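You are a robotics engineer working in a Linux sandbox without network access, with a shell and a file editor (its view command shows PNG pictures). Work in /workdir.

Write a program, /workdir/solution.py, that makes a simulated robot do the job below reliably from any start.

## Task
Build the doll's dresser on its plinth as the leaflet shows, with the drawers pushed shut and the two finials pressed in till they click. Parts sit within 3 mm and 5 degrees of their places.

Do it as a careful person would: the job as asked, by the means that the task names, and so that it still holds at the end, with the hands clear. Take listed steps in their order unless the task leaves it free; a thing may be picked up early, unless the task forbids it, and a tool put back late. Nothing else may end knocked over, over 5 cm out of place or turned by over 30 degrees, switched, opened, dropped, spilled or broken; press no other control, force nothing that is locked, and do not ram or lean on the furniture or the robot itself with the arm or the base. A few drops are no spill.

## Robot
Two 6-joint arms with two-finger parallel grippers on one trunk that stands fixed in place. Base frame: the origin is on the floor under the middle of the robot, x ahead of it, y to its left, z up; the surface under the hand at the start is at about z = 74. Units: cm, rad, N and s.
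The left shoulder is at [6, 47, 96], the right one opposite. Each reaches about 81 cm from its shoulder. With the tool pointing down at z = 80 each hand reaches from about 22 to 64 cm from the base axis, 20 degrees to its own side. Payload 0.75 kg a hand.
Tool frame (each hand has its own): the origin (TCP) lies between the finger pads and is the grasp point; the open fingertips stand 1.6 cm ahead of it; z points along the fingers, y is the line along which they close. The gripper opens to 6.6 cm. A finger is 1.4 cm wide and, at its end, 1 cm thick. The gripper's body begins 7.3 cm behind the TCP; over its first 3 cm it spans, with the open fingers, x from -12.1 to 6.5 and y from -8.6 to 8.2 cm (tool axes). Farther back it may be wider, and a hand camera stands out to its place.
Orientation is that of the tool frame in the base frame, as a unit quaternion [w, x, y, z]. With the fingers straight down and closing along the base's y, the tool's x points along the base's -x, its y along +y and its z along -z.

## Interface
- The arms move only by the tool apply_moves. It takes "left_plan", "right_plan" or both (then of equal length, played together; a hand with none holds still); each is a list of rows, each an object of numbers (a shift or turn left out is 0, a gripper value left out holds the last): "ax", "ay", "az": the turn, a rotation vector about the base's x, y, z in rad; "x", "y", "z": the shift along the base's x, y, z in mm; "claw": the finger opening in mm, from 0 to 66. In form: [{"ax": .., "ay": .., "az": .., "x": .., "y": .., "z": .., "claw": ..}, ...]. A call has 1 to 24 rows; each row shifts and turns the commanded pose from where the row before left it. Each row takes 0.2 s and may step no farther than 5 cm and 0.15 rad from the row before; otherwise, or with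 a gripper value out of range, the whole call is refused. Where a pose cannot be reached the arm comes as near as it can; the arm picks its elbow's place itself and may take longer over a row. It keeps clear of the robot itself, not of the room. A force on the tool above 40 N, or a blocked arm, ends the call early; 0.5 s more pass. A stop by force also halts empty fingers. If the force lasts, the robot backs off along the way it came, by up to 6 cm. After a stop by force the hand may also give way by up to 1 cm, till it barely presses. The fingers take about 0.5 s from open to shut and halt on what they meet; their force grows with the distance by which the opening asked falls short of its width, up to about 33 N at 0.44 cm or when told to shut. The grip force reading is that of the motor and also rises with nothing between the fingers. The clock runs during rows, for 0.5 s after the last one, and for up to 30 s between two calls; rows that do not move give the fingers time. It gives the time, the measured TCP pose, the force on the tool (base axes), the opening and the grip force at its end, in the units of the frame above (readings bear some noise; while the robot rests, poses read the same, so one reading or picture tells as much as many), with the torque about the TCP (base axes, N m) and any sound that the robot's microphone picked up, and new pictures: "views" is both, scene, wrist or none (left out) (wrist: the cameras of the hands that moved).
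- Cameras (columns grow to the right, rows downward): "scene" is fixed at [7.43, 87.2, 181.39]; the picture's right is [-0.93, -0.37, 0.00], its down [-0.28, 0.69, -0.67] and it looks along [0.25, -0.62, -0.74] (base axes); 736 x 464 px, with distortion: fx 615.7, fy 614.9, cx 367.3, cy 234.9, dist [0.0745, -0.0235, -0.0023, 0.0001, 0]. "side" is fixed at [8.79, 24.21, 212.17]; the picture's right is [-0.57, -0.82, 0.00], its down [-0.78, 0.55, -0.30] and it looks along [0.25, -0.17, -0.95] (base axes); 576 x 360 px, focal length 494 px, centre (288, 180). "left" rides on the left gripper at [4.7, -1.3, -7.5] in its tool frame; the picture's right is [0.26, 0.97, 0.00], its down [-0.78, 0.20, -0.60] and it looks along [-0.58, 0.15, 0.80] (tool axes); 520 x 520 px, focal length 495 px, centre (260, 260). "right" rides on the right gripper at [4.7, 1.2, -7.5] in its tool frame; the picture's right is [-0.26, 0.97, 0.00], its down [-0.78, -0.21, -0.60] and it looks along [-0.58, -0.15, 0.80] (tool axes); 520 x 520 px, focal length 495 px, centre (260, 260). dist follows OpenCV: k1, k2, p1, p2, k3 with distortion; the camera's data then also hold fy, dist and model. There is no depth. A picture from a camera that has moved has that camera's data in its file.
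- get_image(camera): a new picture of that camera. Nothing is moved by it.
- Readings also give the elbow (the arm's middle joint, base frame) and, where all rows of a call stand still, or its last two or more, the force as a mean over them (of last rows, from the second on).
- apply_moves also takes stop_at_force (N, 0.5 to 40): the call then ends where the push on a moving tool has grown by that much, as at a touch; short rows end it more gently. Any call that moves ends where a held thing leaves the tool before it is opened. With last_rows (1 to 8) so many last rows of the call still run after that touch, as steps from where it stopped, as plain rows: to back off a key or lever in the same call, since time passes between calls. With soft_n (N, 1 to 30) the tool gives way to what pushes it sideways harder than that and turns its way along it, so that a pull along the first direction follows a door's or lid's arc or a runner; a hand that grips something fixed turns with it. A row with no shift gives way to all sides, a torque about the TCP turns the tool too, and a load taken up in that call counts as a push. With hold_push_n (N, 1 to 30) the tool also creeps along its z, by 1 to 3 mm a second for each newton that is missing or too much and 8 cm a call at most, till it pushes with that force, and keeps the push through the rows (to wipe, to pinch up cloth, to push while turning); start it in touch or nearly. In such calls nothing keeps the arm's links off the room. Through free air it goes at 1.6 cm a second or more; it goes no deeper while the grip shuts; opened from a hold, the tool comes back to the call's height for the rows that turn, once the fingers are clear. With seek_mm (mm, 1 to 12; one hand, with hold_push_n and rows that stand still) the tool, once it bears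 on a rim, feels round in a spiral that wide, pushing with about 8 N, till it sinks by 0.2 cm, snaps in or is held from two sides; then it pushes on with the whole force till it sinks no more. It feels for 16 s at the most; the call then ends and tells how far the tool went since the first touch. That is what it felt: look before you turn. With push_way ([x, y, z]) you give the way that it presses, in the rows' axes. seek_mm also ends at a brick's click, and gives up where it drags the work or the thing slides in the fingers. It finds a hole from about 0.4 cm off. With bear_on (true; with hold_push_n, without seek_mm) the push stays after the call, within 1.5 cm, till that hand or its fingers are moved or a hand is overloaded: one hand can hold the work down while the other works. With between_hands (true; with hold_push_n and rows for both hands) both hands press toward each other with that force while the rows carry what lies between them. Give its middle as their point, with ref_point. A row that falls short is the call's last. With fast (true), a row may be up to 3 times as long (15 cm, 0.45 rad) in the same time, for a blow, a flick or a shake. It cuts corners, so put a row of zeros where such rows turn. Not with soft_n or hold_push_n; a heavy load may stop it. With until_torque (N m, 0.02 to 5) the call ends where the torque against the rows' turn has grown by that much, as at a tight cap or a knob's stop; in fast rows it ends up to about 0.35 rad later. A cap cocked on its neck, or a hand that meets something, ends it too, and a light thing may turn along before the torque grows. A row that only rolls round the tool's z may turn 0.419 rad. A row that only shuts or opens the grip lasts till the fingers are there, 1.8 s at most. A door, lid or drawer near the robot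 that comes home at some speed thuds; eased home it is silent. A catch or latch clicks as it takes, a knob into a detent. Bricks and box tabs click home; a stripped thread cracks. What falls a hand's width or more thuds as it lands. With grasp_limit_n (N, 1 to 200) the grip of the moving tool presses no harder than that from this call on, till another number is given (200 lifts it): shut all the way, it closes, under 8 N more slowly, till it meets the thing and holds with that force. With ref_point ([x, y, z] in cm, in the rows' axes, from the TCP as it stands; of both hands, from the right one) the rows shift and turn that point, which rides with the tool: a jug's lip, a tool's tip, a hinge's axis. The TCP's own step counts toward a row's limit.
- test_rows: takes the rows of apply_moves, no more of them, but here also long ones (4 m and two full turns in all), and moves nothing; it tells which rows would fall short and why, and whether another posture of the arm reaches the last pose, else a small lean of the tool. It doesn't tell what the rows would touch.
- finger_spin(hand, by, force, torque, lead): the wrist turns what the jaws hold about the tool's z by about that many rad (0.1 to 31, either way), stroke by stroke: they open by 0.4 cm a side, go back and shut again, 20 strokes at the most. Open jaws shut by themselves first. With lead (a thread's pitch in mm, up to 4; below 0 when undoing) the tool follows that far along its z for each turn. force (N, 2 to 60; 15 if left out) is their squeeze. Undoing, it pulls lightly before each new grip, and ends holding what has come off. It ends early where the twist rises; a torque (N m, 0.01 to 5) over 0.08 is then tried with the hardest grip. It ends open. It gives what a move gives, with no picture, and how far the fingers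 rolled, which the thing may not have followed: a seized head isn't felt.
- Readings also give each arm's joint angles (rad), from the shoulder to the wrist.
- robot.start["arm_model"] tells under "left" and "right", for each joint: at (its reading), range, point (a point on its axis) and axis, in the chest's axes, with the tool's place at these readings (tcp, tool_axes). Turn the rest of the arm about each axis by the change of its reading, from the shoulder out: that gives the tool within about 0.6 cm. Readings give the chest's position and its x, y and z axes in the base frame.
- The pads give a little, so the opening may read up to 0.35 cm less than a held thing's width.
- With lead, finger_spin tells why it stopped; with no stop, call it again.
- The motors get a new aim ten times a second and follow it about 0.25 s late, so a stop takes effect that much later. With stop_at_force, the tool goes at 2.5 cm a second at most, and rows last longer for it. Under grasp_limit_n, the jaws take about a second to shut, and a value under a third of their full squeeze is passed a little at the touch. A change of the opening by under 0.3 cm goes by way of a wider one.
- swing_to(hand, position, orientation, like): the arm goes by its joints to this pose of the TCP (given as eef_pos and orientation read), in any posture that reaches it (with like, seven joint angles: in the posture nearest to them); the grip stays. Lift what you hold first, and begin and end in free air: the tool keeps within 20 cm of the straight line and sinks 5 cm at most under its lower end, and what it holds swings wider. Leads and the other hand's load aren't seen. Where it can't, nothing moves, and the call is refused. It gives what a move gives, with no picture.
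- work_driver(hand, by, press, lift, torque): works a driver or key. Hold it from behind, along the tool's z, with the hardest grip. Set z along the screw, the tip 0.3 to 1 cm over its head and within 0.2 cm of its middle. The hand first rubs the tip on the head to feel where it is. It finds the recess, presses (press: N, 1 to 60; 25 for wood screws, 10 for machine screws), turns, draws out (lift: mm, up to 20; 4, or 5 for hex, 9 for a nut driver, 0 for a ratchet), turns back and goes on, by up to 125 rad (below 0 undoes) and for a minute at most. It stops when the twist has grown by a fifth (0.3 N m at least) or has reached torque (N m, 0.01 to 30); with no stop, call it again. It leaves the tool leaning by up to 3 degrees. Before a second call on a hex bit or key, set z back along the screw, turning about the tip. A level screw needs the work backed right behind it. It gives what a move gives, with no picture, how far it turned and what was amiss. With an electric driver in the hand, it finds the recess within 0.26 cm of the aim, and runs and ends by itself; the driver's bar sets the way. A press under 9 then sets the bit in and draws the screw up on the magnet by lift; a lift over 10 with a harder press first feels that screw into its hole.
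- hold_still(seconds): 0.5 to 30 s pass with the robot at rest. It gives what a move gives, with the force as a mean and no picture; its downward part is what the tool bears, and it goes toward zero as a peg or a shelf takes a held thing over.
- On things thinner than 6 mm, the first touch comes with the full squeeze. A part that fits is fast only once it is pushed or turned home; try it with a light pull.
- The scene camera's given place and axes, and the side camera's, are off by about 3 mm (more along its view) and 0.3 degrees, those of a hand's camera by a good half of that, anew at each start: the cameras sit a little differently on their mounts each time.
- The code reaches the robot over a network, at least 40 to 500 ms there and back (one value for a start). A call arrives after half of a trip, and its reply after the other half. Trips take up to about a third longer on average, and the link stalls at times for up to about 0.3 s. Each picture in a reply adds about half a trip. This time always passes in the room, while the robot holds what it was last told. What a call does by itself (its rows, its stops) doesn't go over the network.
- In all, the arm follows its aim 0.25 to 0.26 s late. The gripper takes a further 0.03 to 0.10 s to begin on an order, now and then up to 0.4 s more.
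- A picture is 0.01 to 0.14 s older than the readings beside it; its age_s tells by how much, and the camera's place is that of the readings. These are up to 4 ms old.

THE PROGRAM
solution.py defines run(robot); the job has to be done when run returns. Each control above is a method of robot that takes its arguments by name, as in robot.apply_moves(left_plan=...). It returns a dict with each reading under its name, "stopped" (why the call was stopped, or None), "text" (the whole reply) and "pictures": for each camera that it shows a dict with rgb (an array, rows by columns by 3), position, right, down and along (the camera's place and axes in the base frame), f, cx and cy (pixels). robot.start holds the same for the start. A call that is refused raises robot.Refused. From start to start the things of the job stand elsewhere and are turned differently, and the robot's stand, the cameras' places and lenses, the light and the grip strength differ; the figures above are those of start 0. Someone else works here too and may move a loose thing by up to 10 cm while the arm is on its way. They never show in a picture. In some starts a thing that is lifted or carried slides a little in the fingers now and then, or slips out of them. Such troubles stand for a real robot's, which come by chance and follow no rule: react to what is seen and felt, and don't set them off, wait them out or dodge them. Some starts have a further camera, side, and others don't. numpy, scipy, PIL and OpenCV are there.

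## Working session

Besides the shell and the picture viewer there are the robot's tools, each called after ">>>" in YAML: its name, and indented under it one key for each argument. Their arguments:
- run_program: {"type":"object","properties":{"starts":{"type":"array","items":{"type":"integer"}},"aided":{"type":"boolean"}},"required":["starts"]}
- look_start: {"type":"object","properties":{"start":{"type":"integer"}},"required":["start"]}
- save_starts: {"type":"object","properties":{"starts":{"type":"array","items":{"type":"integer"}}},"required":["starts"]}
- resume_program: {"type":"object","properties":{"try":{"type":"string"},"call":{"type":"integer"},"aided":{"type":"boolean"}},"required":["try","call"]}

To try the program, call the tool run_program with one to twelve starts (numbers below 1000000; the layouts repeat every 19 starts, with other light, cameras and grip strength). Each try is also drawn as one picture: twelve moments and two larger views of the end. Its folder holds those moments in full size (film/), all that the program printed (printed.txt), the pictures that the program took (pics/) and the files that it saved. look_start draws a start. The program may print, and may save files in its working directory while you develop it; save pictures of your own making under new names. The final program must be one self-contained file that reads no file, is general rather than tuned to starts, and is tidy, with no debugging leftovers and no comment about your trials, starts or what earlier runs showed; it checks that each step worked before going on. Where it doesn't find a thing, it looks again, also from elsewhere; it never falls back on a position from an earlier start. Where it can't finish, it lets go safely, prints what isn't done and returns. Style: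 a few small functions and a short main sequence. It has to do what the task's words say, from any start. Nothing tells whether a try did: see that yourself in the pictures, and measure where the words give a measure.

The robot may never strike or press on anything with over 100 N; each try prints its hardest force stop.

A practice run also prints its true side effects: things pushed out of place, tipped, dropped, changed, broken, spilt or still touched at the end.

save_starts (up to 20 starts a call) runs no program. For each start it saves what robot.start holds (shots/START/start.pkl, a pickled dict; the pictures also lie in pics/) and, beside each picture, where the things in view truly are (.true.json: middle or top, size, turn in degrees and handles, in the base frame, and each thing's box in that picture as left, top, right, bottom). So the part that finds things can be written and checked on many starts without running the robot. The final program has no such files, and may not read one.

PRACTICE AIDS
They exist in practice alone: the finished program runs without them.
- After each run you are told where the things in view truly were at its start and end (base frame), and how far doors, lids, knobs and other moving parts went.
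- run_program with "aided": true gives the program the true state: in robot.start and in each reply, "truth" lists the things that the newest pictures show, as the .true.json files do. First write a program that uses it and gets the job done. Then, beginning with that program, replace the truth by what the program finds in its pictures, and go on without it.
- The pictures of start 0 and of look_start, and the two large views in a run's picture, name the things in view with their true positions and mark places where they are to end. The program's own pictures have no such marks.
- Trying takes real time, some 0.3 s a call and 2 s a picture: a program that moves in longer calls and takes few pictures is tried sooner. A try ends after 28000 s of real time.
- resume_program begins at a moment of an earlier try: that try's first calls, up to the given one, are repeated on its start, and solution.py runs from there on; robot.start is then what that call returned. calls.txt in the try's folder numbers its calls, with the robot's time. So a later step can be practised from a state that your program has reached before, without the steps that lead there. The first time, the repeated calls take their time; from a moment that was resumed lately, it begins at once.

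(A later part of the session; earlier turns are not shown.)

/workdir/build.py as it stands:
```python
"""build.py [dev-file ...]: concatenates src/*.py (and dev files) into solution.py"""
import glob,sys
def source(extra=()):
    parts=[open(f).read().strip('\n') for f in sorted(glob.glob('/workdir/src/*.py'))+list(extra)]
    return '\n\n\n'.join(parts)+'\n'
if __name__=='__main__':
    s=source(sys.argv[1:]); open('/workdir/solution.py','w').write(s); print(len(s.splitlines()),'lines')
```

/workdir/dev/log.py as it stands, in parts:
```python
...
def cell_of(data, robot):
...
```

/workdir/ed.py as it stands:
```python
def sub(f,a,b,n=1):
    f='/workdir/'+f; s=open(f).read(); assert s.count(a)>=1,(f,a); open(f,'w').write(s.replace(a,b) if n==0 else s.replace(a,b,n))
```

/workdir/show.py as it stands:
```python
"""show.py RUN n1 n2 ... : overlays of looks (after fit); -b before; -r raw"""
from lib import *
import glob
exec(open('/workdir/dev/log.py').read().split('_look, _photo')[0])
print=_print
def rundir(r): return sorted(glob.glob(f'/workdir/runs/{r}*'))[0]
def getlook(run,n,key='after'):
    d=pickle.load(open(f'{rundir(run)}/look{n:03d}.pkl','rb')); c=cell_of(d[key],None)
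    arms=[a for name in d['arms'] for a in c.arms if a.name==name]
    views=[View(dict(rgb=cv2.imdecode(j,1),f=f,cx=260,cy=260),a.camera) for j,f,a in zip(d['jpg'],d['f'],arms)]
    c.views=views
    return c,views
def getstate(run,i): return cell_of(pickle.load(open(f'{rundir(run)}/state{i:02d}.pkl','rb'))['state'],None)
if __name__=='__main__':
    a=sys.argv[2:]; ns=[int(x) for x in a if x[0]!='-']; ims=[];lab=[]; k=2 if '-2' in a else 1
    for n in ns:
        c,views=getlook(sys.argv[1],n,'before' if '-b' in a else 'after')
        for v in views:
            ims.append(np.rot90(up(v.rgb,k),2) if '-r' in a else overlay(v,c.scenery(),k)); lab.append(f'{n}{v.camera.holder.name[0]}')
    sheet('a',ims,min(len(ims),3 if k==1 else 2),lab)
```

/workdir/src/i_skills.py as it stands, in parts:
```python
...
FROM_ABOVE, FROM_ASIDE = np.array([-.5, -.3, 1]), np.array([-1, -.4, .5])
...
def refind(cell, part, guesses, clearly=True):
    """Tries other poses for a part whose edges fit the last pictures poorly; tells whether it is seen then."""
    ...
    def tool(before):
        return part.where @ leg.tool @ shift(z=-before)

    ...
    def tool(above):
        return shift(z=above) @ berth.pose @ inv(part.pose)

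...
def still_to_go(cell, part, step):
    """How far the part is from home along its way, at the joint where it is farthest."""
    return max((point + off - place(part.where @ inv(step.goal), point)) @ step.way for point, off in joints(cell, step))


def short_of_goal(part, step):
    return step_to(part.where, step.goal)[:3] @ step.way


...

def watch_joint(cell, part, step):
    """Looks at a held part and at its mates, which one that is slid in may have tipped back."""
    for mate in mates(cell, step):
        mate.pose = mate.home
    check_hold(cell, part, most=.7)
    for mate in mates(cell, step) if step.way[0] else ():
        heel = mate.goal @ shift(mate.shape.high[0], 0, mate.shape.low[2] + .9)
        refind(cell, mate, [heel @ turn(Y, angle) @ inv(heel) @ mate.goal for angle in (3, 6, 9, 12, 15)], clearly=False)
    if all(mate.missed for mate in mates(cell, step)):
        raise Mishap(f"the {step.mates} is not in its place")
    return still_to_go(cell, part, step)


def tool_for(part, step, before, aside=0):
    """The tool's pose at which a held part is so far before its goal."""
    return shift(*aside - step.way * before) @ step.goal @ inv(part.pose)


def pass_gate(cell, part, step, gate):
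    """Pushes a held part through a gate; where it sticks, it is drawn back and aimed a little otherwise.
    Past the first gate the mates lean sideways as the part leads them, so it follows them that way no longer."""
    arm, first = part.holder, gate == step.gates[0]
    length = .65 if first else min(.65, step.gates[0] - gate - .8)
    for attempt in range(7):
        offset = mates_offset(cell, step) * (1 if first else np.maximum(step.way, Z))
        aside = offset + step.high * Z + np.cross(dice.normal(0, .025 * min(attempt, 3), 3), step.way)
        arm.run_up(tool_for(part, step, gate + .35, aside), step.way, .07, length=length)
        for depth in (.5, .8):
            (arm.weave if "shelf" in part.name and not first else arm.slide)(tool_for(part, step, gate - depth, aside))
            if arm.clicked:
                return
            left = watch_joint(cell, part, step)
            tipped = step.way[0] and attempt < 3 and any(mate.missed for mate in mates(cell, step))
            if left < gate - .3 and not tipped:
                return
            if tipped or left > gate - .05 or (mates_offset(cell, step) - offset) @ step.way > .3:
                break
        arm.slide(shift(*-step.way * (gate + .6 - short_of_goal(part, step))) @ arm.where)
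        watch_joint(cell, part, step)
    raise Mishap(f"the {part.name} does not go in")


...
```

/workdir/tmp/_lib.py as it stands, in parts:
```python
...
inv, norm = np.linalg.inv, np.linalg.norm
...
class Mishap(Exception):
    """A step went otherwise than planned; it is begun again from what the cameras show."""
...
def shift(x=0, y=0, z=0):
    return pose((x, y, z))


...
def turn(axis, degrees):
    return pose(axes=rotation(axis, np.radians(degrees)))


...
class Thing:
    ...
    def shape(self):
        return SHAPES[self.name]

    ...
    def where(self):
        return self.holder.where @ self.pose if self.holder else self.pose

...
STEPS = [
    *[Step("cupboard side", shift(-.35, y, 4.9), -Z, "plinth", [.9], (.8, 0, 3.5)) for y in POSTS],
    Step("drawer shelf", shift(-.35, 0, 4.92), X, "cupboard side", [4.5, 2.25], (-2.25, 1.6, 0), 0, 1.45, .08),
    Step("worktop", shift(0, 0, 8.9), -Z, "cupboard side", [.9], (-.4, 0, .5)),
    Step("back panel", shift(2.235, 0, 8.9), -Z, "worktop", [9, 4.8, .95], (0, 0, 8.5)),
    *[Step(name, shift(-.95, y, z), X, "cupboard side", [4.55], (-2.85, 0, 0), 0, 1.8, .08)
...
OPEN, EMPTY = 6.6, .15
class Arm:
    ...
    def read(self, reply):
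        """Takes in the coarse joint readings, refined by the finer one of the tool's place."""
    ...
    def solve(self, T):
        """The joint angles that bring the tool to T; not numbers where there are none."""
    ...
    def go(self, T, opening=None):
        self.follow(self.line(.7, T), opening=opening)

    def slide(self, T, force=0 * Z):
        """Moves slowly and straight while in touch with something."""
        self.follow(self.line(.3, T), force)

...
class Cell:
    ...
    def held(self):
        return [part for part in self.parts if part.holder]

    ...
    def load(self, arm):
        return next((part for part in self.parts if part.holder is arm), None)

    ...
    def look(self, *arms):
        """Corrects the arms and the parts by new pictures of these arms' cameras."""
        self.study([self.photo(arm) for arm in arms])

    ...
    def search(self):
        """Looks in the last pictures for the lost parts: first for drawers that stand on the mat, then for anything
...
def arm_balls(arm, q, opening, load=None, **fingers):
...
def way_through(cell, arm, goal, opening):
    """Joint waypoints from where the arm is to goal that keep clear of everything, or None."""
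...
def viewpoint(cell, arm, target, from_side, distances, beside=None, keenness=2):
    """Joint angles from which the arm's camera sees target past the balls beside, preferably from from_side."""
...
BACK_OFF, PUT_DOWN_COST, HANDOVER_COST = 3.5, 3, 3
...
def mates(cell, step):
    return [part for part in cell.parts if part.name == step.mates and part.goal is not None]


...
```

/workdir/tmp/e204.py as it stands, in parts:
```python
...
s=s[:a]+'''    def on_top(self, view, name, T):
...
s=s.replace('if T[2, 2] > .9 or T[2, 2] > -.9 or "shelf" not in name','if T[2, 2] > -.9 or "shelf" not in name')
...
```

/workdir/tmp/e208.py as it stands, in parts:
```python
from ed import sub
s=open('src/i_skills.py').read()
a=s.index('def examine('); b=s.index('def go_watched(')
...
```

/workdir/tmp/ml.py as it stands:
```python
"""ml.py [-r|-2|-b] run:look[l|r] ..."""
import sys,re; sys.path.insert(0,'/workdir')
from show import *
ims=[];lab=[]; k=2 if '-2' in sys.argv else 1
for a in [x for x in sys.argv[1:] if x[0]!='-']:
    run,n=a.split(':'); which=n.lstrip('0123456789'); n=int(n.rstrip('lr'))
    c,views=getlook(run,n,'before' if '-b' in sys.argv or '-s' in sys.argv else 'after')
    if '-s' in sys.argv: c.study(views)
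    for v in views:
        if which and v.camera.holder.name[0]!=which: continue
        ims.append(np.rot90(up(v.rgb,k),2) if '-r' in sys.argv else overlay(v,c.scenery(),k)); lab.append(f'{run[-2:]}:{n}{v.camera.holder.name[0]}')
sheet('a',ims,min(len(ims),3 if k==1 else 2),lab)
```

```bash
cd /workdir && grep -n "look2[5-9] \|look3[01] " -B3 -A5 runs/023_start83/log.txt | cut -c1-220 | head -70; cat tmp/t102.py; python3 tmp/t102.py | tail -50
```

```text
143-[142 360s] recover 
144-[144 369s] examine drawer shelf [-14.7   -1.89   0.29]
145-[144 369s] view_closely 
146:[148 379s]  look25 l +0.5 +0.6 +0.8|+0.1 +0.0 +0.1 r +0.8 +0.8 -0.0|-0.1 +0.0 -0.2 all 1152/1234
147-[148 379s]      drawer shelf 302/308 at [-14.66  -1.87   0.32] [-0.  -0.6 -2.5] changed +0.4 +0.1 +0.2|+0.1 -0.4 -0.1 true-est +0.6 -0.3 -0.2 yaw -2 tilt 0
148-[148 379s] take drawer shelf at [-14.66  -1.87   0.32] left w4.5 at [0.  3.1 0.5] z[ 0.   -0.21 -0.98] cam[ 0.   1.  -0.2]
149:[151 389s]  look26 l -0.2 -0.4 -0.2|-0.0 +0.0 +0.0 all 501/511
150-[151 389s]      drawer shelf 225/227 at [-14.71  -1.87   0.32] [-0.1 -0.4 -2.4] changed -0.5 +0.0 +0.1|-0.0 +0.2 +0.1 true-est +1.1 -0.3 -0.2 yaw -2 tilt 0
151-[152 392s]        l move -1.8 -3.9 -20.7 miss +0.1 -0.3 +0.5|+0.1 +0.0 -0.1 F [-7.7, 8.6, 2.1] open 5.48/0.0 
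152-[153 395s]        l move -0.1 -2.8 -15.1 miss -0.4 +0.1 +0.2|+0.1 +0.0 -0.1 F [-7.3, 8.3, 3.0] open 5.48/0.1 
153-[155 400s]        l move -0.0 +0.0 +34.9 miss +0.4 +0.3 +0.1|+0.0 -0.1 +0.0 F [-0.1, -0.4, -5.4] open 4.38/33.2 
154-[155 400s] fit_in drawer shelf to [-0.35  0.    4.92]
155:[159 407s]  look27 l +0.4 -0.0 +0.4|+0.1 -0.1 +0.0 r +0.2 -1.7 -1.7|-0.4 -0.1 -0.1 all 1079/1192
156-[159 407s]      drawer shelf 362/392 togo 5.50 off -54.7 +1.1 +0.7|+0.0 +0.0 +0.1 changed -0.2 -0.0 +1.0|+0.1 -0.2 -0.2 true-est +0.2 -0.1 +0.1 yaw 0 tilt 0
157-[159 407s] pass_gate 4.5
158-[160 410s]        l move +6.2 -1.1 +0.1 miss -0.0 +0.1 +0.9|+0.0 +0.0 +0.2 F [-9.5, 8.0, 1.9] open 4.38/33.3 
159-[161 412s]        l move +0.0 -0.1 -0.9 miss -0.0 -0.2 -0.6|-0.2 -0.2 -0.0 F [-13.3, 10.2, 1.6] open 4.38/33.4 
160-[162 414s]        l move +8.5 +0.2 +0.6 miss -0.3 -0.3 +0.9|-0.2 -0.1 +0.2 F [-13.6, 10.4, 0.5] open 4.38/33.3 
161:[164 414s]  look28 l +0.1 +0.2 +0.2|+0.0 -0.0 -0.1 r -0.0 -0.0 -0.0|+0.0 +0.0 -0.0 all 1007/1168
162-[164 414s]      drawer shelf 294/345 togo 4.07 off -40.1 -0.2 +1.9|-0.2 -0.1 +0.2 changed -0.1 +0.0 +0.1|+0.0 -0.0 -0.0 true-est +0.6 +0.2 -0.1 yaw 0 tilt 0
163-[164 414s] pass_gate 2.25
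164-[165 419s]        l move +14.3 +0.2 -1.0 miss +0.6 +0.1 +1.2|+0.2 +0.0 +0.2 F [-15.0, 12.4, 1.3] open 4.38/32.8 
165-[166 421s]        l move -0.6 -0.1 -1.2 miss -4.5 -3.8 +2.2|-0.1 +0.3 -0.6 F [-16.7, 12.3, 1.2] open 4.38/33.2 
166-[167 423s]        l move +4.5 +3.8 -2.2 miss +1.8 +2.5 -0.1|+0.2 -0.1 +0.1 F [-15.7, 12.0, -0.7] open 4.38/33.1 
167-[168 425s]        l move -1.8 -2.5 +0.1 miss +1.6 +1.5 -0.3|-0.0 -0.1 +0.2 F [-14.0, 10.1, 1.1] open 4.38/33.5 
168-[169 427s]        l move -1.6 -1.5 +0.3 miss +0.7 -0.6 -0.8|-0.2 -0.1 +0.0 F [-14.0, 11.6, 2.1] open 4.38/33.3 
169-[171 438s]        l move +7.8 +0.6 +0.8 miss +1.8 -3.1 +7.7|-0.6 -0.5 -0.1 F [16.7, -13.7, 0.2] open 4.38/33.3 
170:[173 438s]  look29 l -0.3 +0.2 -0.3|-0.0 +0.1 -0.0 r -0.1 +0.1 +0.0|+0.0 +0.0 -0.1 all 711/1175 MISSED cupboard side 19/123 MISSED cupboard side 10/118 MISSED cupboard side 14/141
171-[173 438s]      drawer shelf 168/200 togo 1.61 off -15.8 -3.0 +8.9|-0.7 -0.3 -0.1 changed +0.0 +0.0 -0.3|+0.1 -0.1 -0.0 true-est +0.3 -0.0 -0.1 yaw 0 tilt 1
172-[173 438s]         mate cupboard side [-0.35  0.    4.9 ] 10/118 off -0.2 -2.4 +0.3|+1.7 +0.2 +0.1 true-est +6.7 +0.4 +7.7 yaw 0 tilt 13
173-[173 438s]    MISHAP in pass_gate the cupboard side is not in its place
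174-[173 438s]    MISHAP in fit_in the cupboard side is not in its place
175-[173 438s] PRINT Trying again: the cupboard side is not in its place.
--
177-[175 454s]        l move -41.1 -0.0 +0.0 miss -0.2 -0.3 -0.4|+0.3 -0.2 -0.3 F [15.0, -12.0, -3.6] open 4.38/32.8 
178-[176 455s]        l move -0.0 +0.0 -0.0 miss +0.2 -0.1 -0.9|-0.2 -0.1 +0.1 F [3.9, -4.0, -1.6] open 4.38/32.7 
179-[176 455s] study_hold 
180:[179 460s]  look30 l -0.2 -0.2 -0.1|+0.0 -0.0 -0.0 r +0.6 -0.8 -0.3|-0.3 +0.1 -0.2 all 767/1092 MISSED cupboard side 15/129 MISSED cupboard side 10/62 MISSED finial 6/30
181-[179 460s]      drawer shelf 340/399 togo 5.78 off -57.4 -2.2 +7.8|-0.4 -0.7 -0.3 changed +0.0 -0.0 +0.1|-0.2 +0.1 +0.0 true-est +0.9 +0.2 -0.0 yaw 0 tilt 1
182-[179 460s] inspect 
183-[179 460s] view_closely 
184:[181 482s]  look31 r -0.6 +0.5 +1.1|+0.3 -0.2 +0.1 all 530/690 MISSED cupboard side 8/74 MISSED cupboard side 3/55
185-[181 482s]      drawer shelf 107/124 togo 5.78 off -57.4 -2.4 +9.9|-0.5 -0.5 -0.4 changed -0.5 +0.1 -0.6|+0.2 +0.1 -0.0 true-est +0.9 +0.4 -1.1 yaw 0 tilt 1
186-[181 482s]      search ['cupboard side'] -> []
187-[181 482s] lay_down [-4.   23.    2.34] [[1.0, -0.0, 0.0], [0.0, 1.0, -0.2], [-0.0, 0.2, 1.0]]
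188-[184 496s]  look32 l -0.1 +0.1 -0.1|-0.0 +0.1 +0.2 all 452/511
189-[184 496s]      drawer shelf 221/266 at [-3.91 23.07  5.84] [11.8  0.5  0.7] changed +0.6 -0.1 +0.4|+0.2 -0.0 -0.0 true-est +0.1 +0.3 -0.4 yaw 1 tilt 12
import re,glob
for r in sorted(glob.glob('runs/02[0-3]_*')):
    L=open(r+'/log.txt').read().split('\n'); on=False; out=[]; grip=''
    for l in L:
        if 'take drawer shelf' in l: grip=l.split('] ',2)[2][:52]
        if 'pass_gate 2.25' in l: on=True; out.append('|'); continue
        if on and ' move ' in l:
            m=re.search(r'miss (\S+) (\S+) (\S+)\|',l); out.append(f'{max(abs(float(x)) for x in m.groups()):.1f}')
        if on and 'togo' in l: out.append('T'+re.search(r'togo (\S+)',l).group(1))
        if on and 'MISSED cup' in l: out.append('MISSED')
        if on and ('let_go' in l or 'PRINT' in l): on=False
    if out: print(r[5:],grip,' '.join(out))
022_start57 left w4.5 at [0.  3.1 0.5] z[ 0.   -0.1  -0.99] cam[ | 0.6 0.5 3.2 MISSED T2.14 1.4 MISSED T2.83 2.5 1.9 1.0 T1.75 0.4
022_start58 left w4.5 at [0.  1.5 0. ] z[ 0.   -0.21 -0.98] cam[ | 0.5 0.7 T1.80 1.2
022_start59 right w4.5 at [ 0.  -1.5  0. ] z[ 0.    0.31 -0.95]  | 0.7 0.7 T1.83 0.6
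022_start60 left w4.5 at [0.  1.5 0. ] z[ 0.   -0.41 -0.91] cam[ | 0.9 0.8 0.9 0.1 MISSED T1.74 0.8 MISSED T2.87 0.4 0.9 MISSED T1.87 1.0 MISSED T2.98 0.5 1.0 MISSED T1.90 1.0 MISSED T3.01 0.6 0.1 0.7 MISSED T1.83 1.2
022_start61 left w4.5 at [0.  1.5 0. ] z[ 0.   -0.31 -0.95] cam[ | 1.7 0.7 T1.78 1.7
022_start62 right w4.5 at [ 0.  -1.5  0. ] z[ 0.    0.31 -0.95]  | 0.5 2.7 1.3 1.3 T1.75 1.8
022_start63 left w4.5 at [0.  2.1 0. ] z[ 0.   -0.1  -0.99] cam[ | 1.5 0.4 0.7 T1.88 0.7
022_start64 left w4.5 at [0.  3.1 0.5] z[ 0.   -0.21 -0.98] cam[ | 0.4 1.0 T1.84 0.7
022_start66 right w4.5 at [ 0.  -1.5  0. ] z[ 0.    0.31 -0.95]  | 0.8 0.4 MISSED T1.81 0.6 T2.89 0.9 0.5 1.6 T1.85 0.8
022_start72 left w4.5 at [0.  1.5 0. ] z[ 0.   -0.31 -0.95] cam[ | 0.4 0.6 MISSED T1.91 1.2 T2.84 0.6 0.9 MISSED T1.77 0.8 T2.97 0.5 0.6 T1.92 0.1
022_start75 left w4.5 at [0.  1.8 0. ] z[ 0.   -0.31 -0.95] cam[ | 1.0 0.3 6.2 MISSED T1.93 1.8 MISSED T2.91 0.9 3.2 1.5 3.6 4.0 1.2 T1.65 1.3
023_start83 left w4.5 at [ 0.  -1.5  0. ] z[ 0.   -0.5  -0.87] c | 1.2 4.5 2.5 1.6 0.8 7.7 MISSED T1.61 | 0.9 0.8 0.7 1.2 MISSED T1.84 1.3
023_start84 left w4.5 at [0.  1.5 0. ] z[ 0.   -0.41 -0.91] cam[ | 0.9 0.9 T1.86 0.3
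```

```bash
cd /workdir && cat > tmp/t105.py <<'EOF'
import sys,time,os,re; sys.path.insert(0,'/workdir')
from show import *
tot=0
for r in sorted(glob.glob('runs/02[2-3]_*')):
    if not os.path.exists(r+'/log.txt'): continue
    L=open(r+'/log.txt').read().split('\n'); on=None; step=None; k=0
    for l in L:
        m=re.search(r'=== STEP (\d+)',l)
        if m: step=STEPS[int(m.group(1))]; si=int(m.group(1))
        if '] fit_in' in l: on=True; k=0
        if 'let_go' in l or 'PRINT' in l: on=None
        m=re.search(r' look(\d+) ',l)
        if on and m:
            n=int(m.group(1)); d=pickle.load(open(f'{r}/look{n:03d}.pkl','rb')); c=cell_of(d['after'],None); ms=mates(c,step); tot+=1
            if not any(x.seen for x in ms): print(r[5:],n,'k',k,si,step.name,[f'{x.edges_found:.0f}/{x.edges_in_view:.0f}' for x in ms])
            k+=1
print(tot)
EOF
python3 tmp/t105.py
```

```text
022_start57 32 k 0 4 worktop ['12/20', '6/18', '7/9']
022_start57 33 k 1 4 worktop ['7/10', '6/12', '4/5']
022_start57 36 k 0 5 back panel ['228/595']
022_start58 46 k 0 6 red drawer ['0/0', '0/0', '0/0']
022_start58 47 k 1 6 red drawer ['6/8', '0/0', '0/0']
022_start59 61 k 0 9 blue drawer ['0/0', '0/0', '3/3']
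022_start59 62 k 1 9 blue drawer ['0/0', '7/7', '1/4']
022_start59 97 k 1 14 cornice ['11/15', '6/10']
022_start60 35 k 1 4 worktop ['5/10', '3/10', '0/2']
022_start60 111 k 1 14 cornice ['8/16', '10/13']
022_start62 57 k 0 9 blue drawer ['11/14', '11/15', '0/0']
022_start63 37 k 1 4 worktop ['11/16', '5/11', '6/6']
022_start66 56 k 1 9 blue drawer ['0/0', '4/6', '11/12']
022_start72 35 k 1 4 worktop ['0/2', '6/10', '4/5']
022_start75 22 k 2 3 drawer shelf ['55/139', '30/130', '4/128']
022_start75 33 k 1 4 worktop ['5/7', '5/16', '11/12']
023_start76 47 k 0 5 back panel []
023_start76 48 k 1 5 back panel []
023_start76 92 k 0 5 back panel []
023_start76 93 k 1 5 back panel []
023_start78 24 k 0 3 drawer shelf ['0/0', '0/0']
023_start78 25 k 1 3 drawer shelf ['0/0', '0/0']
023_start79 66 k 0 5 back panel []
023_start79 67 k 1 5 back panel []
023_start81 147 k 0 1 cupboard side ['5/10']
023_start81 148 k 1 1 cupboard side ['9/16']
023_start81 149 k 2 1 cupboard side ['9/16']
023_start81 150 k 3 1 cupboard side ['9/15']
023_start81 151 k 4 1 cupboard side ['10/18']
023_start81 152 k 5 1 cupboard side ['9/16']
023_start81 153 k 6 1 cupboard side ['9/17']
023_start81 154 k 7 1 cupboard side ['7/12']
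023_start81 155 k 8 1 cupboard side ['7/14']
023_start81 156 k 9 1 cupboard side ['8/11']
023_start81 157 k 10 1 cupboard side ['6/8']
023_start81 158 k 11 1 cupboard side ['8/16']
023_start81 159 k 12 1 cupboard side ['7/14']
023_start81 160 k 13 1 cupboard side ['8/17']
023_start81 161 k 14 1 cupboard side ['6/11']
023_start83 29 k 2 3 drawer shelf ['19/123', '10/118', '14/141']
023_start84 84 k 1 4 worktop ['8/12', '11/18', '6/7']
023_start84 85 k 2 4 worktop ['5/9', '5/10', '3/4']
023_start86 39 k 0 4 worktop ['0/0', '0/0']
023_start86 69 k 0 6 red drawer ['8/8', '0/0']
023_start86 70 k 1 6 red drawer ['7/7', '0/0']
023_start86 71 k 2 6 red drawer ['6/7', '0/0']
023_start94 54 k 0 6 red drawer ['6/6', '0/0']
023_start94 55 k 1 6 red drawer ['0/0', '1/1']
023_start94 56 k 2 6 red drawer ['0/0', '1/1']
023_start94 57 k 3 6 red drawer ['0/0', '1/1']
023_start94 58 k 4 6 red drawer ['0/0', '9/9']
023_start94 59 k 5 6 red drawer ['0/0', '1/1']
023_start94 70 k 0 7 red drawer ['0/0', '4/4']
023_start94 71 k 1 7 red drawer ['0/0', '2/4']
741
```

```bash
cd /workdir && grep -n "PRINT\|=== STEP" runs/023_start78/log.txt | cut -c1-160; grep -n "look24 " -B4 -A22 runs/023_start78/log.txt | cut -c1-200
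```

```text
2:[1 0s] === STEP 0 cupboard side
42:[38 102s] === STEP 1 cupboard side
64:[58 141s] === STEP 2 worktop
76:[75 192s] PRINT Trying again: the worktop has slipped out of the fingers.
117:[112 268s] === STEP 3 rack side
144:[139 336s] PRINT Trying again: the rack side is not in its joints.
316:[263 652s] PRINT Trying again: the rack side does not go in.
397:[319 754s] === STEP 4 rack side
494:[367 911s] PRINT Trying again: no rack side is to be seen.
522:[385 990s] PRINT Trying again: the fingers closed to 0.0 cm on the rack side.
534:[398 1051s] PRINT Trying again: the right arm does not get its fingers round the rack side.
545:[411 1112s] PRINT Trying again: the right arm does not get its fingers round the rack side.
555:[424 1172s] PRINT Trying again: the fingers closed to 0.0 cm on the rack side.
556:[424 1172s] PRINT SKIP rack side
571:[447 1233s] PRINT Trying again: the cornice has slipped out of the fingers.
618:[486 1328s] PRINT Trying again: the cornice is not in its joints.
752:[586 1612s] PRINT Trying again: the cornice is not in its joints.
753:[586 1612s] PRINT Traceback (most recent call last):
121-[116 282s]        l move +15.2 -3.8 -11.4 miss +1.3 +1.3 -0.9|+0.2 +0.1 -0.1 F [-4.0, 4.5, 3.9] open 1.64/0.1 
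122-[117 285s]        l move +10.9 -1.3 -7.9 miss -0.7 +0.5 -0.3|+0.2 +0.3 -0.0 F [-3.8, 3.7, 3.0] open 1.64/0.1 
123-[119 290s]        l move +0.0 -0.0 +33.0 miss -0.2 +1.5 -1.1|-0.1 -0.0 +0.2 F [0.9, 2.8, -7.5] open 0.53/28.0 
124-[119 290s] fit_in rack side to [ 0.8 -6.2 13.4]
125:[125 308s]  look24 l +0.0 +0.0 +0.0|+0.0 +0.0 +0.0 r +0.8 +0.1 +1.0|+0.1 -0.2 +0.1 all 206/223
126-[125 308s]      rack side 61/76 togo 1.97 off -3.0 -2.5 +19.7|+0.2 +1.2 -0.2 changed +0.3 +0.1 +0.6|-0.4 +1.2 -0.1 true-est -1.0 -3.5 +3.3 yaw -1 tilt 1
127-[125 308s] pass_gate 0.9
128-[126 313s]        l move +2.3 +2.6 -7.4 miss +0.3 -1.8 +1.7|-0.3 -0.1 -0.1 F [3.6, -6.7, -0.4] open 0.53/27.9 
129-[127 315s]        l move -0.3 +1.8 -1.7 miss -0.6 +0.4 +0.2|+0.1 -0.1 -0.1 F [0.7, -2.0, 2.8] open 0.53/28.4 
130-[128 317s]        l move +0.6 -0.4 -8.7 miss +0.3 -0.7 +1.4|+0.1 -0.4 -0.4 F [3.1, -6.0, 5.0] open 0.53/28.3 
131-[130 317s]  look25 l -2.3 -0.2 -6.2|+0.1 +0.7 +0.1 r +0.3 -0.0 +0.0|+0.0 +0.1 +0.0 all 216/242
132-[130 317s]      rack side 60/78 togo -0.12 off -2.0 -0.8 -1.0|+0.0 +1.1 -0.3 changed -0.0 +0.0 +0.3|+0.1 +0.8 -0.1 true-est +2.0 -4.2 +10.0 yaw -1 tilt 2
133-[130 317s] let_go 
134-[132 323s]        l move -9.8 +0.1 +6.9 miss +0.5 +1.6 +0.2|-0.2 +0.1 +0.2 F [11.1, -20.0, -1.4] open 1.57/0.1 
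135-[133 325s]        l move -18.8 +0.2 +13.3 miss +1.6 +0.8 -0.8|+0.1 -0.0 -0.1 F [9.7, -18.3, -1.7] open 1.57/0.1 
136-[133 325s] seat 
137-[135 325s]  look26 l +1.6 +5.5 -2.4|+0.8 +0.2 +0.8 r +0.2 -0.0 -0.0|+0.0 +0.1 +0.0 all 174/214
138-[135 325s]      rack side 22/55 togo -0.07 off +0.0 -0.6 -0.8|-0.2 +0.0 -0.0 changed +2.0 +0.3 +0.2|-0.3 -1.1 +0.3 true-est -2.0 +48.6 -36.2 yaw 89 tilt 90
139-[135 325s] view_closely 
140-[139 336s]  look27 l +0.6 -7.3 +9.1|-1.8 -1.5 -1.3 r -0.5 -0.7 -0.8|-0.1 +0.3 -0.0 all 967/1261 MISSED rack side 18/190
141-[139 336s]      rack side 18/190 togo -0.10 off -0.2 +0.8 -1.4|+0.5 +0.2 -0.0 changed -0.2 +1.3 -0.6|+0.7 +0.2 -0.0 true-est -1.8 +47.2 -35.6 yaw 89 tilt 90
142-[139 336s]      search ['rack side'] -> ['rack side [-2.98  0.04  1.71] [ -0. 127. 127.] true-est +35.8 -14.4 +79.9 yaw 89 tilt 90']
143-[139 336s]    MISHAP in seat the rack side is not in its joints
144-[139 336s] PRINT Trying again: the rack side is not in its joints.
145-[139 336s] recover 
146-[139 336s] examine rack side [-2.98  0.04  1.71]
147-[139 336s] view_closely 
```

```bash
cd /workdir && cat > tmp/t105.py <<'EOF'
import sys,time,os,re; sys.path.insert(0,'/workdir')
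from show import *
out=[]
for r in sorted(glob.glob('runs/02[1-3]_*')):
    if not os.path.exists(r+'/log.txt'): continue
    L=open(r+'/log.txt').read().split('\n'); on=None; step=None; k=0
    for l in L:
        if '] fit_in' in l: on=l.split('fit_in ')[1]; k=0
        if 'let_go' in l or 'PRINT' in l: on=None
        m=re.search(r' look(\d+) ',l)
        if on and m:
            n=int(m.group(1)); d=pickle.load(open(f'{r}/look{n:03d}.pkl','rb')); c=cell_of(d['after'],None)
            b=[p for p in c.parts if p.goal is not None]
            out.append((round(sum(p.edges_found for p in b)),round(sum(p.edges_in_view for p in b)),r[5:],n,k,on,[round(p.edges_found) for p in c.held])); k+=1
out.sort()
for o in out[:25]: print(o)
print(len(out),np.percentile([o[0] for o in out],[1,5,25,50]))
EOF
python3 tmp/t105.py
```

```text
(0, 0, '023_start78', 24, 0, 'rack side to [ 0.8 -6.2 13.4]', [61])
(6, 11, '023_start78', 25, 1, 'rack side to [ 0.8 -6.2 13.4]', [60])
(7, 28, '023_start81', 157, 10, 'cupboard side to [-0.35  0.    4.9 ]', [43])
(7, 30, '023_start81', 147, 0, 'cupboard side to [-0.35  0.    4.9 ]', [45])
(7, 34, '023_start81', 161, 14, 'cupboard side to [-0.35  0.    4.9 ]', [44])
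(8, 14, '022_start58', 46, 0, 'red drawer to [-0.95 -3.1   2.93]', [238])
(8, 34, '023_start81', 154, 7, 'cupboard side to [-0.35  0.    4.9 ]', [43])
(9, 36, '023_start81', 155, 8, 'cupboard side to [-0.35  0.    4.9 ]', [42])
(9, 37, '023_start81', 159, 12, 'cupboard side to [-0.35  0.    4.9 ]', [43])
(9, 39, '023_start81', 158, 11, 'cupboard side to [-0.35  0.    4.9 ]', [44])
(9, 39, '023_start81', 160, 13, 'cupboard side to [-0.35  0.    4.9 ]', [42])
(10, 34, '023_start81', 156, 9, 'cupboard side to [-0.35  0.    4.9 ]', [44])
(10, 38, '023_start81', 150, 3, 'cupboard side to [-0.35  0.    4.9 ]', [45])
(10, 40, '023_start81', 152, 5, 'cupboard side to [-0.35  0.    4.9 ]', [45])
(11, 37, '023_start81', 148, 1, 'cupboard side to [-0.35  0.    4.9 ]', [44])
(11, 37, '023_start81', 149, 2, 'cupboard side to [-0.35  0.    4.9 ]', [43])
(11, 39, '023_start81', 151, 4, 'cupboard side to [-0.35  0.    4.9 ]', [43])
(11, 40, '023_start81', 153, 6, 'cupboard side to [-0.35  0.    4.9 ]', [45])
(33, 35, '022_start59', 61, 0, 'blue drawer to [-0.95  3.1   6.75]', [274])
(36, 48, '022_start58', 47, 1, 'red drawer to [-0.95 -3.1   2.93]', [220])
(40, 46, '023_start79', 45, 0, 'red drawer to [-0.95 -3.1   2.93]', [273])
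(47, 54, '023_start79', 46, 1, 'red drawer to [-0.95 -3.1   2.93]', [256])
(58, 78, '022_start62', 39, 0, 'red drawer to [-0.95 -3.1   2.93]', [273])
(67, 94, '022_start62', 40, 1, 'red drawer to [-0.95 -3.1   2.93]', [241])
(79, 105, '022_start60', 45, 0, 'red drawer to [-0.95 -3.1   2.93]', [275])
746 [  9.   114.25 272.   404.5 ]
```

```bash
cd /workdir && python3 tmp/ml.py 022_start58:46 023_start81:147 022_start59:61
```

```text
(no output)
```

View /workdir/tmp/a.png

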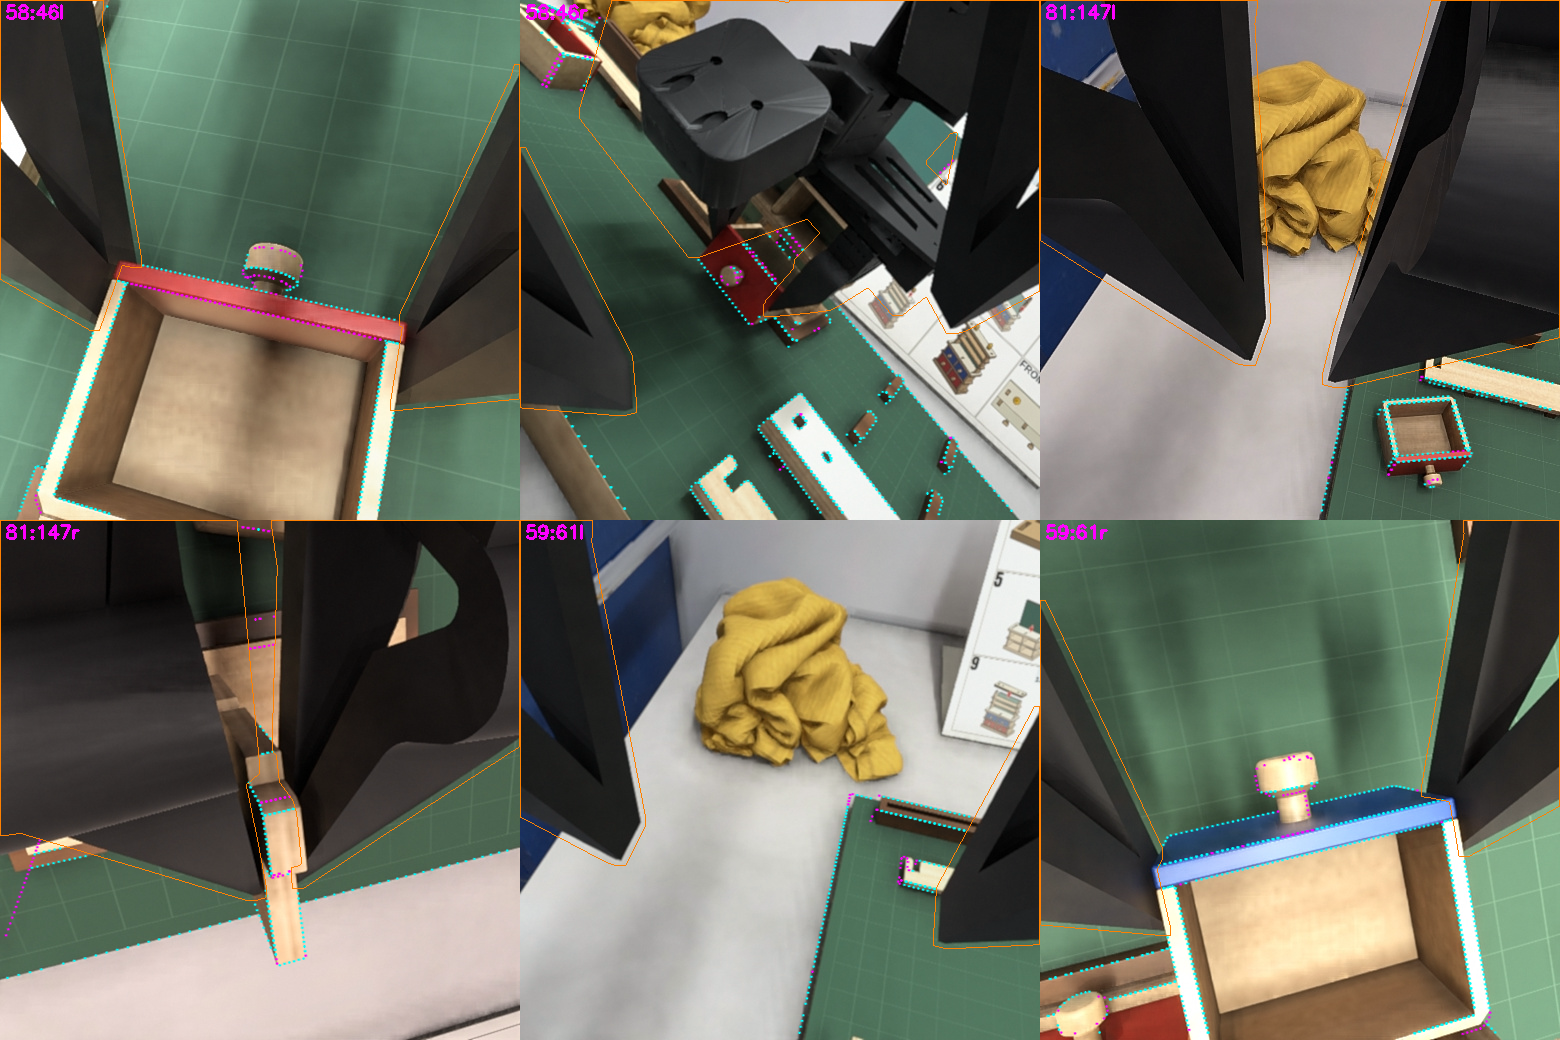

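```bash
cd /workdir && cp -r src tmp/src_024 && cat > tmp/e213.py <<'EOF'
from ed import sub
f='src/i_skills.py'
sub(f,'''        refind(cell, mate, [heel @ turn(Y, angle) @ inv(heel) @ mate.goal for angle in (3, 6, 9, 12, 15)], clearly=False)
    if all(mate.missed for mate in mates(cell, step)):
        raise Mishap(f"the {step.mates} is not in its place")
    return still_to_go(cell, part, step)
''','''        refind(cell, mate, [heel @ turn(Y, angle) @ inv(heel) @ mate.goal for angle in (3, 6, 9, 12, 15)], clearly=False)
    return np.mean([mate.missed for mate in mates(cell, step)])


def check_joint(cell, part, step):
    if watch_joint(cell, part, step) == 1:
        raise Mishap(f"the {step.mates} is not in its place")
''')
sub(f,'''    """Looks at a held part and at its mates, which one that is slid in may have tipped back."""''',
'''    """Looks at a held part and at its mates, which one that is slid in may have tipped back.
    Gives the share of the mates that are not found."""''')
sub(f,'''step.way, .07, length=length)''','''step.way, .07 if first else .16, length=length)''')
sub(f,'''            left = watch_joint(cell, part, step)
            tipped = step.way[0] and attempt < 3 and any(mate.missed for mate in mates(cell, step))
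''','''            tipped = watch_joint(cell, part, step) >= (.5 if step.way[0] and attempt < 3 else 1)
            left = still_to_go(cell, part, step)
''')
sub(f,'''        arm.slide(shift(*-step.way * (gate + .6 - short_of_goal(part, step))) @ arm.where)
        watch_joint(cell, part, step)
''','''        arm.slide(tool_for(part, step, gate + .6, aside))
        check_joint(cell, part, step)
''')
sub(f,'''    watch_joint(cell, part, step)
    for stop in stops[1:]:
        arm.go(tool_for(part, step, stop))
        watch_joint(cell, part, step)
''','''    check_joint(cell, part, step)
    for stop in stops[1:]:
        arm.go(tool_for(part, step, stop))
        check_joint(cell, part, step)
''')
EOF
PYTHONPATH=. python3 tmp/e213.py && python3 build.py dev/log.py && cat > tmp/t106.py <<'EOF'
import sys,time,os,re; sys.path.insert(0,'/workdir')
from show import *
for r,n in [('023_start78',24),('023_start81',147),('022_start59',61)]:
    c,views=getlook(r,n,'before'); part=c.held[0]; arm=part.holder; w=arm.other
    step=min([s for s in STEPS if s.name==part.name],key=lambda s:norm(s.goal[:3,3]-part.where[:3,3]))
    last=tool_for(part,step,step.short); mouth=step.goal[:3,3]+step.way*((part.shape.starts@step.way).max()-step.gates[0])
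    postures=arm.solve(np.array([tool_for(part,step,step.gates[0]+1.2),last@shift(z=-BACK_OFF),last]))
    side,beside=FROM_ASIDE*(1,w.sign,1),arm_balls(arm,[*postures[::-1],arm.angles],OPEN,part)
    q=viewpoint(c,w,mouth,side,(20,24,29,35),beside); print(r,n,q.round(2),(w.tool(q)@w.camera.pose)[:3,3].round(1),way_through(c,w,q,OPEN) is not None)
EOF
python3 tmp/t106.py
```

```text
2336 lines
023_start78 24 [ 0.79 -0.19  2.25  0.    0.53 -0.26] [-22.1 -29.1  22.5] True
023_start81 147 [ 0.39  0.38  2.05  1.17  0.85 -1.28] [-13.8  23.3  12.3] True
022_start59 61 [0.4  0.58 1.12 0.79 1.69 0.21] [-6.6 17.9 31.3] True
```

```bash
cd /workdir && export OMP_NUM_THREADS=1 OPENBLAS_NUM_THREADS=1 && sed -n 1,30p fake.py | cut -c1-200; grep -n "argv" fake.py | cut -c1-200; (timeout 560 python3 fake.py 0 > tmp/f0.txt 2>&1 &) ; timeout 560 python3 fake.py 3 kind=1 > tmp/f1.txt 2>&1; tail -5 tmp/f0.txt tmp/f1.txt | cut -c1-400
```

```text
"""fake.py START [drop=K] [first=I]: runs the logged build on a purely kinematic stand-in (catches exceptions)"""
import os,sys,shutil; os.environ['OMP_NUM_THREADS']='1'; os.environ['OPENBLAS_NUM_THREADS']='1'
sys.path.insert(0,'/workdir')
import build as _b
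from tools import load,truth
ARGS=dict(a.split('=') for a in sys.argv[2:]); S=int(sys.argv[1])
START,TRUTH=load(S),truth(S)
src=_b.source(['/workdir/dev/log.py']+['/workdir/dev/drop.py']*('kind' in ARGS)); f=f'/workdir/tmp/_fake{S}.py'; open(f,'w').write(src)
out=f'/workdir/runs/fake{S}_start{S}'; shutil.rmtree(out,ignore_errors=True); os.makedirs(out); os.chdir(out)
exec(compile(src,f,'exec'))
cv2.setNumThreads(1); FRICTION*=0; SAG_BY_LEVER*=0; STIFFNESS*=30
OFF={0:(0,0),8:(0,0),11:(0,0),1:(-5,0),3:(0,5),15:(0,5),17:(0,5),4:(-5,10),6:(5,10),7:(0,-5),16:(0,-5),18:(5,0)}
o=OFF.get(S%19,(-5,-5)); O=np.array([54+o[0],7.5+o[1],76.5])
class Sim:
    class Refused(Exception): pass
    def __init__(s):
        s.start=START; s.kit=shift(*O); s.w=Cell(s,s.kit); s.t=0; s.grips=0; s.moves=0
        for t in TRUTH:
            if 'doll' in t['name']: s.w.parts.append(Thing(t['name'].replace('doll ',''),shift(*(np.array(t['centre'])-O+(0,0,.03)))@turn(Z,t['yaw']+90),ON_MAT))
        s.cmd={a.name:a.where for a in s.w.arms}; s.also={}
    def reply(s,extra=''):
        r=dict(t=s.t,stopped=None,text='t: 0'+extra)
        for a in s.w.arms:
            r.update({a.name+'_joint angles':np.insert(a.reading,2,0).round(3),a.name+'_eef_pos':place(s.kit,a.where[:3,3]).round(2),a.name+'_opening':round(a.opening,2),a.name+'_ft_force':[0,0,0],a.n
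        return r
    def put(s,a):
        q=a.solve(s.cmd[a.name])
        if not np.isfinite(q).all():
            old=JOINT_STOPS.copy(); JOINT_STOPS[:]+=[[-.2],[.2]]; q=a.solve(s.cmd[a.name]); JOINT_STOPS[:]=old
        a.reading=q+1.0*a.sag(q); a.where=a.tool(a.reading)
6:ARGS=dict(a.split('=') for a in sys.argv[2:]); S=int(sys.argv[1])
tail: option used in invalid context -- 5
```

```bash
cd /workdir && sleep 45; tail -n 5 tmp/f0.txt | cut -c1-600; tail -n 5 tmp/f1.txt | cut -c1-900; grep -c . runs/fake0_start0/log.txt; tail -n 3 runs/fake0_start0/log.txt | cut -c1-200; cat dev/drop.py
```

```text
[582 1163s] real 213 cpu 211 step 16 | The dresser is built.
[403 875s] real 364 cpu 361 step 6 | ed out of the fingers. | Trying again: the left arm stopped: injected drop. | Trying again: the left arm stopped: injected drop. | Trying again: no free way for the left arm. | Trying again: no free way for the left arm. | Trying again: no free way for the left arm. | Trying again: no free way for the left arm. | Trying again: no free way for the left arm. | SKIP plate shelf | Trying again: the plate shelf has slipped out of the fingers. | Trying again: the left arm stopped: injected drop. | end
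553
[580 1154s] stand_clear 
[582 1163s] PRINT The dresser is built.
[582 1163s] real 213 cpu 211
ATTEMPTS = 5
CAP = 1500
_pick_up, _follow3, _advance3 = pick_up, Arm.follow, advance
ALL = list(STEPS)


def number(step):
    return [s is step for s in ALL].index(True)


def pick_up(cell, part, leg, berth):
    k = number(DEV['step'])
    if k in DEV['drops'] and part.name == DEV['step'].name:
        DEV['drop'] = part, part.where[:3, 3], DEV['luck'].uniform(1.5, 3) if part.name == 'back panel' else DEV['luck'].uniform(2, 7), k
    return _pick_up(cell, part, leg, berth)


def follow(arm, path, force=None, opening=None):
    if DEV.get('drop') and DEV['drop'][0].holder is arm:
        part, start, far, k = DEV['drop']
        gone = norm((arm.tool(np.array(path)) @ part.pose)[:, :3, 3] - start, axis=1) > far
        if gone.any():
            DEV['drop'] = None
            DEV['drops'].remove(k)
            _follow3(arm, path[:gone.argmax() + 1], force, opening)
            say('DROP', part.name, part.where[:3, 3] - start)
            arm.send([arm.at_ease()], min(part.width + 1.6, OPEN), wait=4)
            arm.grip(0)
            raise arm.snag('stopped: injected drop')
    return _follow3(arm, path, force, opening)


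Arm.follow = follow


def advance(cell):
    if DEV['t'] > CAP: raise SystemError('time cap')
    return _advance3(cell)


def dev_run(robot):
    DEV['luck'] = luck = np.random.default_rng(int(abs(sum(robot.start['left_joint angles']) * 1e3 + sum(robot.start['right_eef_pos']) * 1e4)))
    kinds = [(range(6), range(6)), ((0, 2, 4, 10, 11, 12, 13, 14), (10, 11, 12, 13, 14)), ((0, 2, 4, 10, 11, 14, 15, 16), (4, 14, 15, 16)),
             ((0, 1, 2, 3, 6, 7, 8, 9), (3, 6, 7, 8, 9))]
    steps, drops = kinds[KIND if 'KIND' in globals() else luck.choice(4, p=(.32, .28, .25, .15))]
    STEPS[:], DEV['drops'] = [ALL[k] for k in steps], list(drops)
    say('DROPS', DEV['drops'])
    cell = set_up(robot)
    while cell.open_steps:
        build(cell)
        if cell.open_steps:
            print('SKIP', cell.open_steps[0].name)
            stand_clear(cell)
            step = cell.open_steps[0]
            STEPS[:], cell.setbacks = [s for s in STEPS if s is not step], 0
            for name in cell.lost: KIT[name] = sum(p.name == name for p in cell.parts)
    print('end')
```

```bash
cd /workdir && grep -n "no free way" -B14 runs/fake3_start3/log.txt | cut -c1-220 | head -70
```

```text
233-[258 523s]        l move +18.5 -0.8 -0.3 miss +0.0 +0.0 +0.0|-0.0 +0.0 +0.0 F [0, 0, 0] open 0.0/0 
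234-[259 525s]        l move +14.8 +0.1 -0.4 miss -0.0 +0.1 -0.0|+0.0 -0.0 +0.0 F [0, 0, 0] open 0.0/0 
235-[260 527s]        l move -10.0 -0.0 -0.0 miss +0.0 +0.0 +0.0|+0.0 +0.0 +0.0 F [0, 0, 0] open 0.0/0 
236-[261 529s]        l move -23.8 -0.0 +0.1 miss -0.1 +0.0 +0.1|+0.0 -0.0 -0.0 F [0, 0, 0] open 3.5/0 
237-[263 529s]  look46 l +0.1 -0.1 -0.2|-0.0 -0.0 +0.0 r +0.0 -0.1 +0.0|+0.0 +0.0 +0.0 all 1383/1443
238-[263 529s]      plate shelf 254/263 togo 0.07 off -0.7 -0.4 +0.3|-0.1 +0.1 -0.1 changed -0.7 -0.4 +0.3|-0.1 +0.1 -0.1
239-[263 529s] === STEP 6 plate shelf
240-[263 529s] take plate shelf at [ 0.9  21.49  1.1 ] left w2.4 at [ 0.  -4.8  0. ] z[ 0.    0.1  -0.99] cam[ 0.  -1.  -0.1]
241-[268 549s]  look47 l -0.2 +0.2 -0.5|+0.1 +0.0 -0.1 all 451/458
242-[268 549s]      plate shelf 238/239 at [ 0.92 21.48  1.1 ] [ 0. -0.  0.] changed +0.2 -0.0 +0.0|-0.1 -0.0 -0.0
243-[269 551s]        l move +0.4 +1.9 -19.3 miss -0.0 +0.0 -0.0|+0.0 +0.0 -0.0 F [0, 0, 0] open 3.4/0 
244-[270 554s]        l move +0.0 +1.6 -14.9 miss +0.1 -0.1 -0.0|-0.0 -0.0 +0.0 F [0, 0, 0] open 3.4/0 
245-[272 558s]        l move +0.0 +0.0 +26.9 miss +0.0 -0.0 -0.0|-0.0 -0.0 +0.0 F [0, 0, 0] open 2.3/0 
246-[272 558s] hand_over 
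247:[272 558s]    MISHAP in travel no free way for the left arm
248:[272 558s]    MISHAP in hand_over no free way for the left arm
249:[272 558s] PRINT Trying again: no free way for the left arm.
250-[272 558s] recover 
251-[272 558s] study_hold 
252-[276 566s]  look48 l -0.2 -0.0 -0.0|+0.1 +0.0 +0.0 r -0.9 +0.4 +0.9|+0.1 +0.0 +0.1 all 609/626
253-[276 566s]      plate shelf 336/337 at [ 0.9  21.48  3.77] [0.  0.2 0.1] changed -0.1 -0.0 +0.2|-0.2 -0.0 +0.1
254-[276 566s] hand_over 
255:[278 574s]    MISHAP in travel no free way for the left arm
256:[278 574s]    MISHAP in hand_over no free way for the left arm
257:[278 574s] PRINT Trying again: no free way for the left arm.
258-[278 574s] recover 
259-[279 575s] study_hold 
260-[283 583s]  look49 l -0.1 +0.0 +0.1|-0.0 -0.0 +0.0 r +0.1 -0.2 +0.1|+0.0 +0.0 +0.0 all 611/625
261-[283 583s]      plate shelf 336/337 at [ 0.89 21.49  3.78] [0.  0.1 0.1] changed +0.0 +0.0 -0.0|+0.1 +0.0 -0.0
262-[283 583s] hand_over 
263:[285 591s]    MISHAP in travel no free way for the left arm
264:[285 591s]    MISHAP in hand_over no free way for the left arm
265:[285 591s] PRINT Trying again: no free way for the left arm.
266-[285 591s] recover 
267-[286 592s] study_hold 
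268-[290 600s]  look50 l -0.1 -0.0 -0.0|+0.0 +0.0 +0.0 r -0.3 -0.0 +0.1|+0.0 +0.0 -0.0 all 601/621
269-[290 600s]      plate shelf 337/338 at [ 0.89 21.49  3.78] [0.  0.1 0.1] changed -0.0 +0.0 +0.0|-0.0 -0.0 +0.0
270-[290 600s] hand_over 
271:[292 608s]    MISHAP in travel no free way for the left arm
272:[292 608s]    MISHAP in hand_over no free way for the left arm
273:[292 608s] PRINT Trying again: no free way for the left arm.
274-[292 608s] recover 
275-[293 610s] study_hold 
276-[297 617s]  look51 l -0.0 +0.0 -0.0|-0.0 -0.0 +0.0 r +0.3 +0.3 -0.2|-0.0 -0.1 -0.0 all 590/604
277-[297 617s]      plate shelf 335/336 at [ 0.89 21.49  3.78] [0.  0.  0.1] changed +0.0 -0.0 -0.0|+0.0 +0.0 -0.0
278-[297 617s] hand_over 
279:[299 625s]    MISHAP in travel no free way for the left arm
280:[299 625s]    MISHAP in hand_over no free way for the left arm
281:[299 625s] PRINT Trying again: no free way for the left arm.
282-[299 625s] PRINT SKIP plate shelf
283-[299 625s] stand_clear 
284-[299 625s] recover 
285-[300 627s] study_hold 
286-[304 634s]  look52 l -0.0 +0.0 -0.0|-0.0 -0.0 +0.0 r -0.1 -0.1 -0.1|+0.0 -0.0 -0.0 all 594/610
287-[304 634s]      plate shelf 336/337 at [ 0.88 21.49  3.77] [0.  0.1 0.1] changed -0.0 +0.0 +0.0|-0.1 -0.0 +0.0
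288-[304 634s] put_aside 
289-[304 634s] lay_down [-8.   13.    1.62] [[-0.0, 1.0, 0.1], [-1.0, -0.0, -0.0], [-0.0, -0.1, 1.0]]
290:[306 642s]    MISHAP in travel no free way for the left arm
291:[306 642s]    MISHAP in lay_down no free way for the left arm
292:[306 642s]    MISHAP in put_aside no free way for the left arm
293-[306 642s] recover 
294-[307 644s] study_hold 
295-[311 652s]  look53 l -0.0 +0.0 +0.0|-0.0 -0.0 +0.0 r +0.1 +0.1 +0.1|-0.0 -0.0 +0.0 all 596/616
296-[311 652s]      plate shelf 336/337 at [ 0.88 21.5   3.78] [-0.   0.   0.1] changed -0.0 -0.0 +0.0|+0.1 -0.0 +0.0
297-[311 652s] put_aside 
298-[311 652s] lay_down [-8.   19.    1.62] [[0.9, -0.5, -0.1], [0.5, 0.9, 0.1], [-0.0, -0.1, 1.0]]
299:[313 659s]    MISHAP in travel no free way for the left arm
300:[313 659s]    MISHAP in lay_down no free way for the left arm
301:[313 659s]    MISHAP in put_aside no free way for the left arm
--
```

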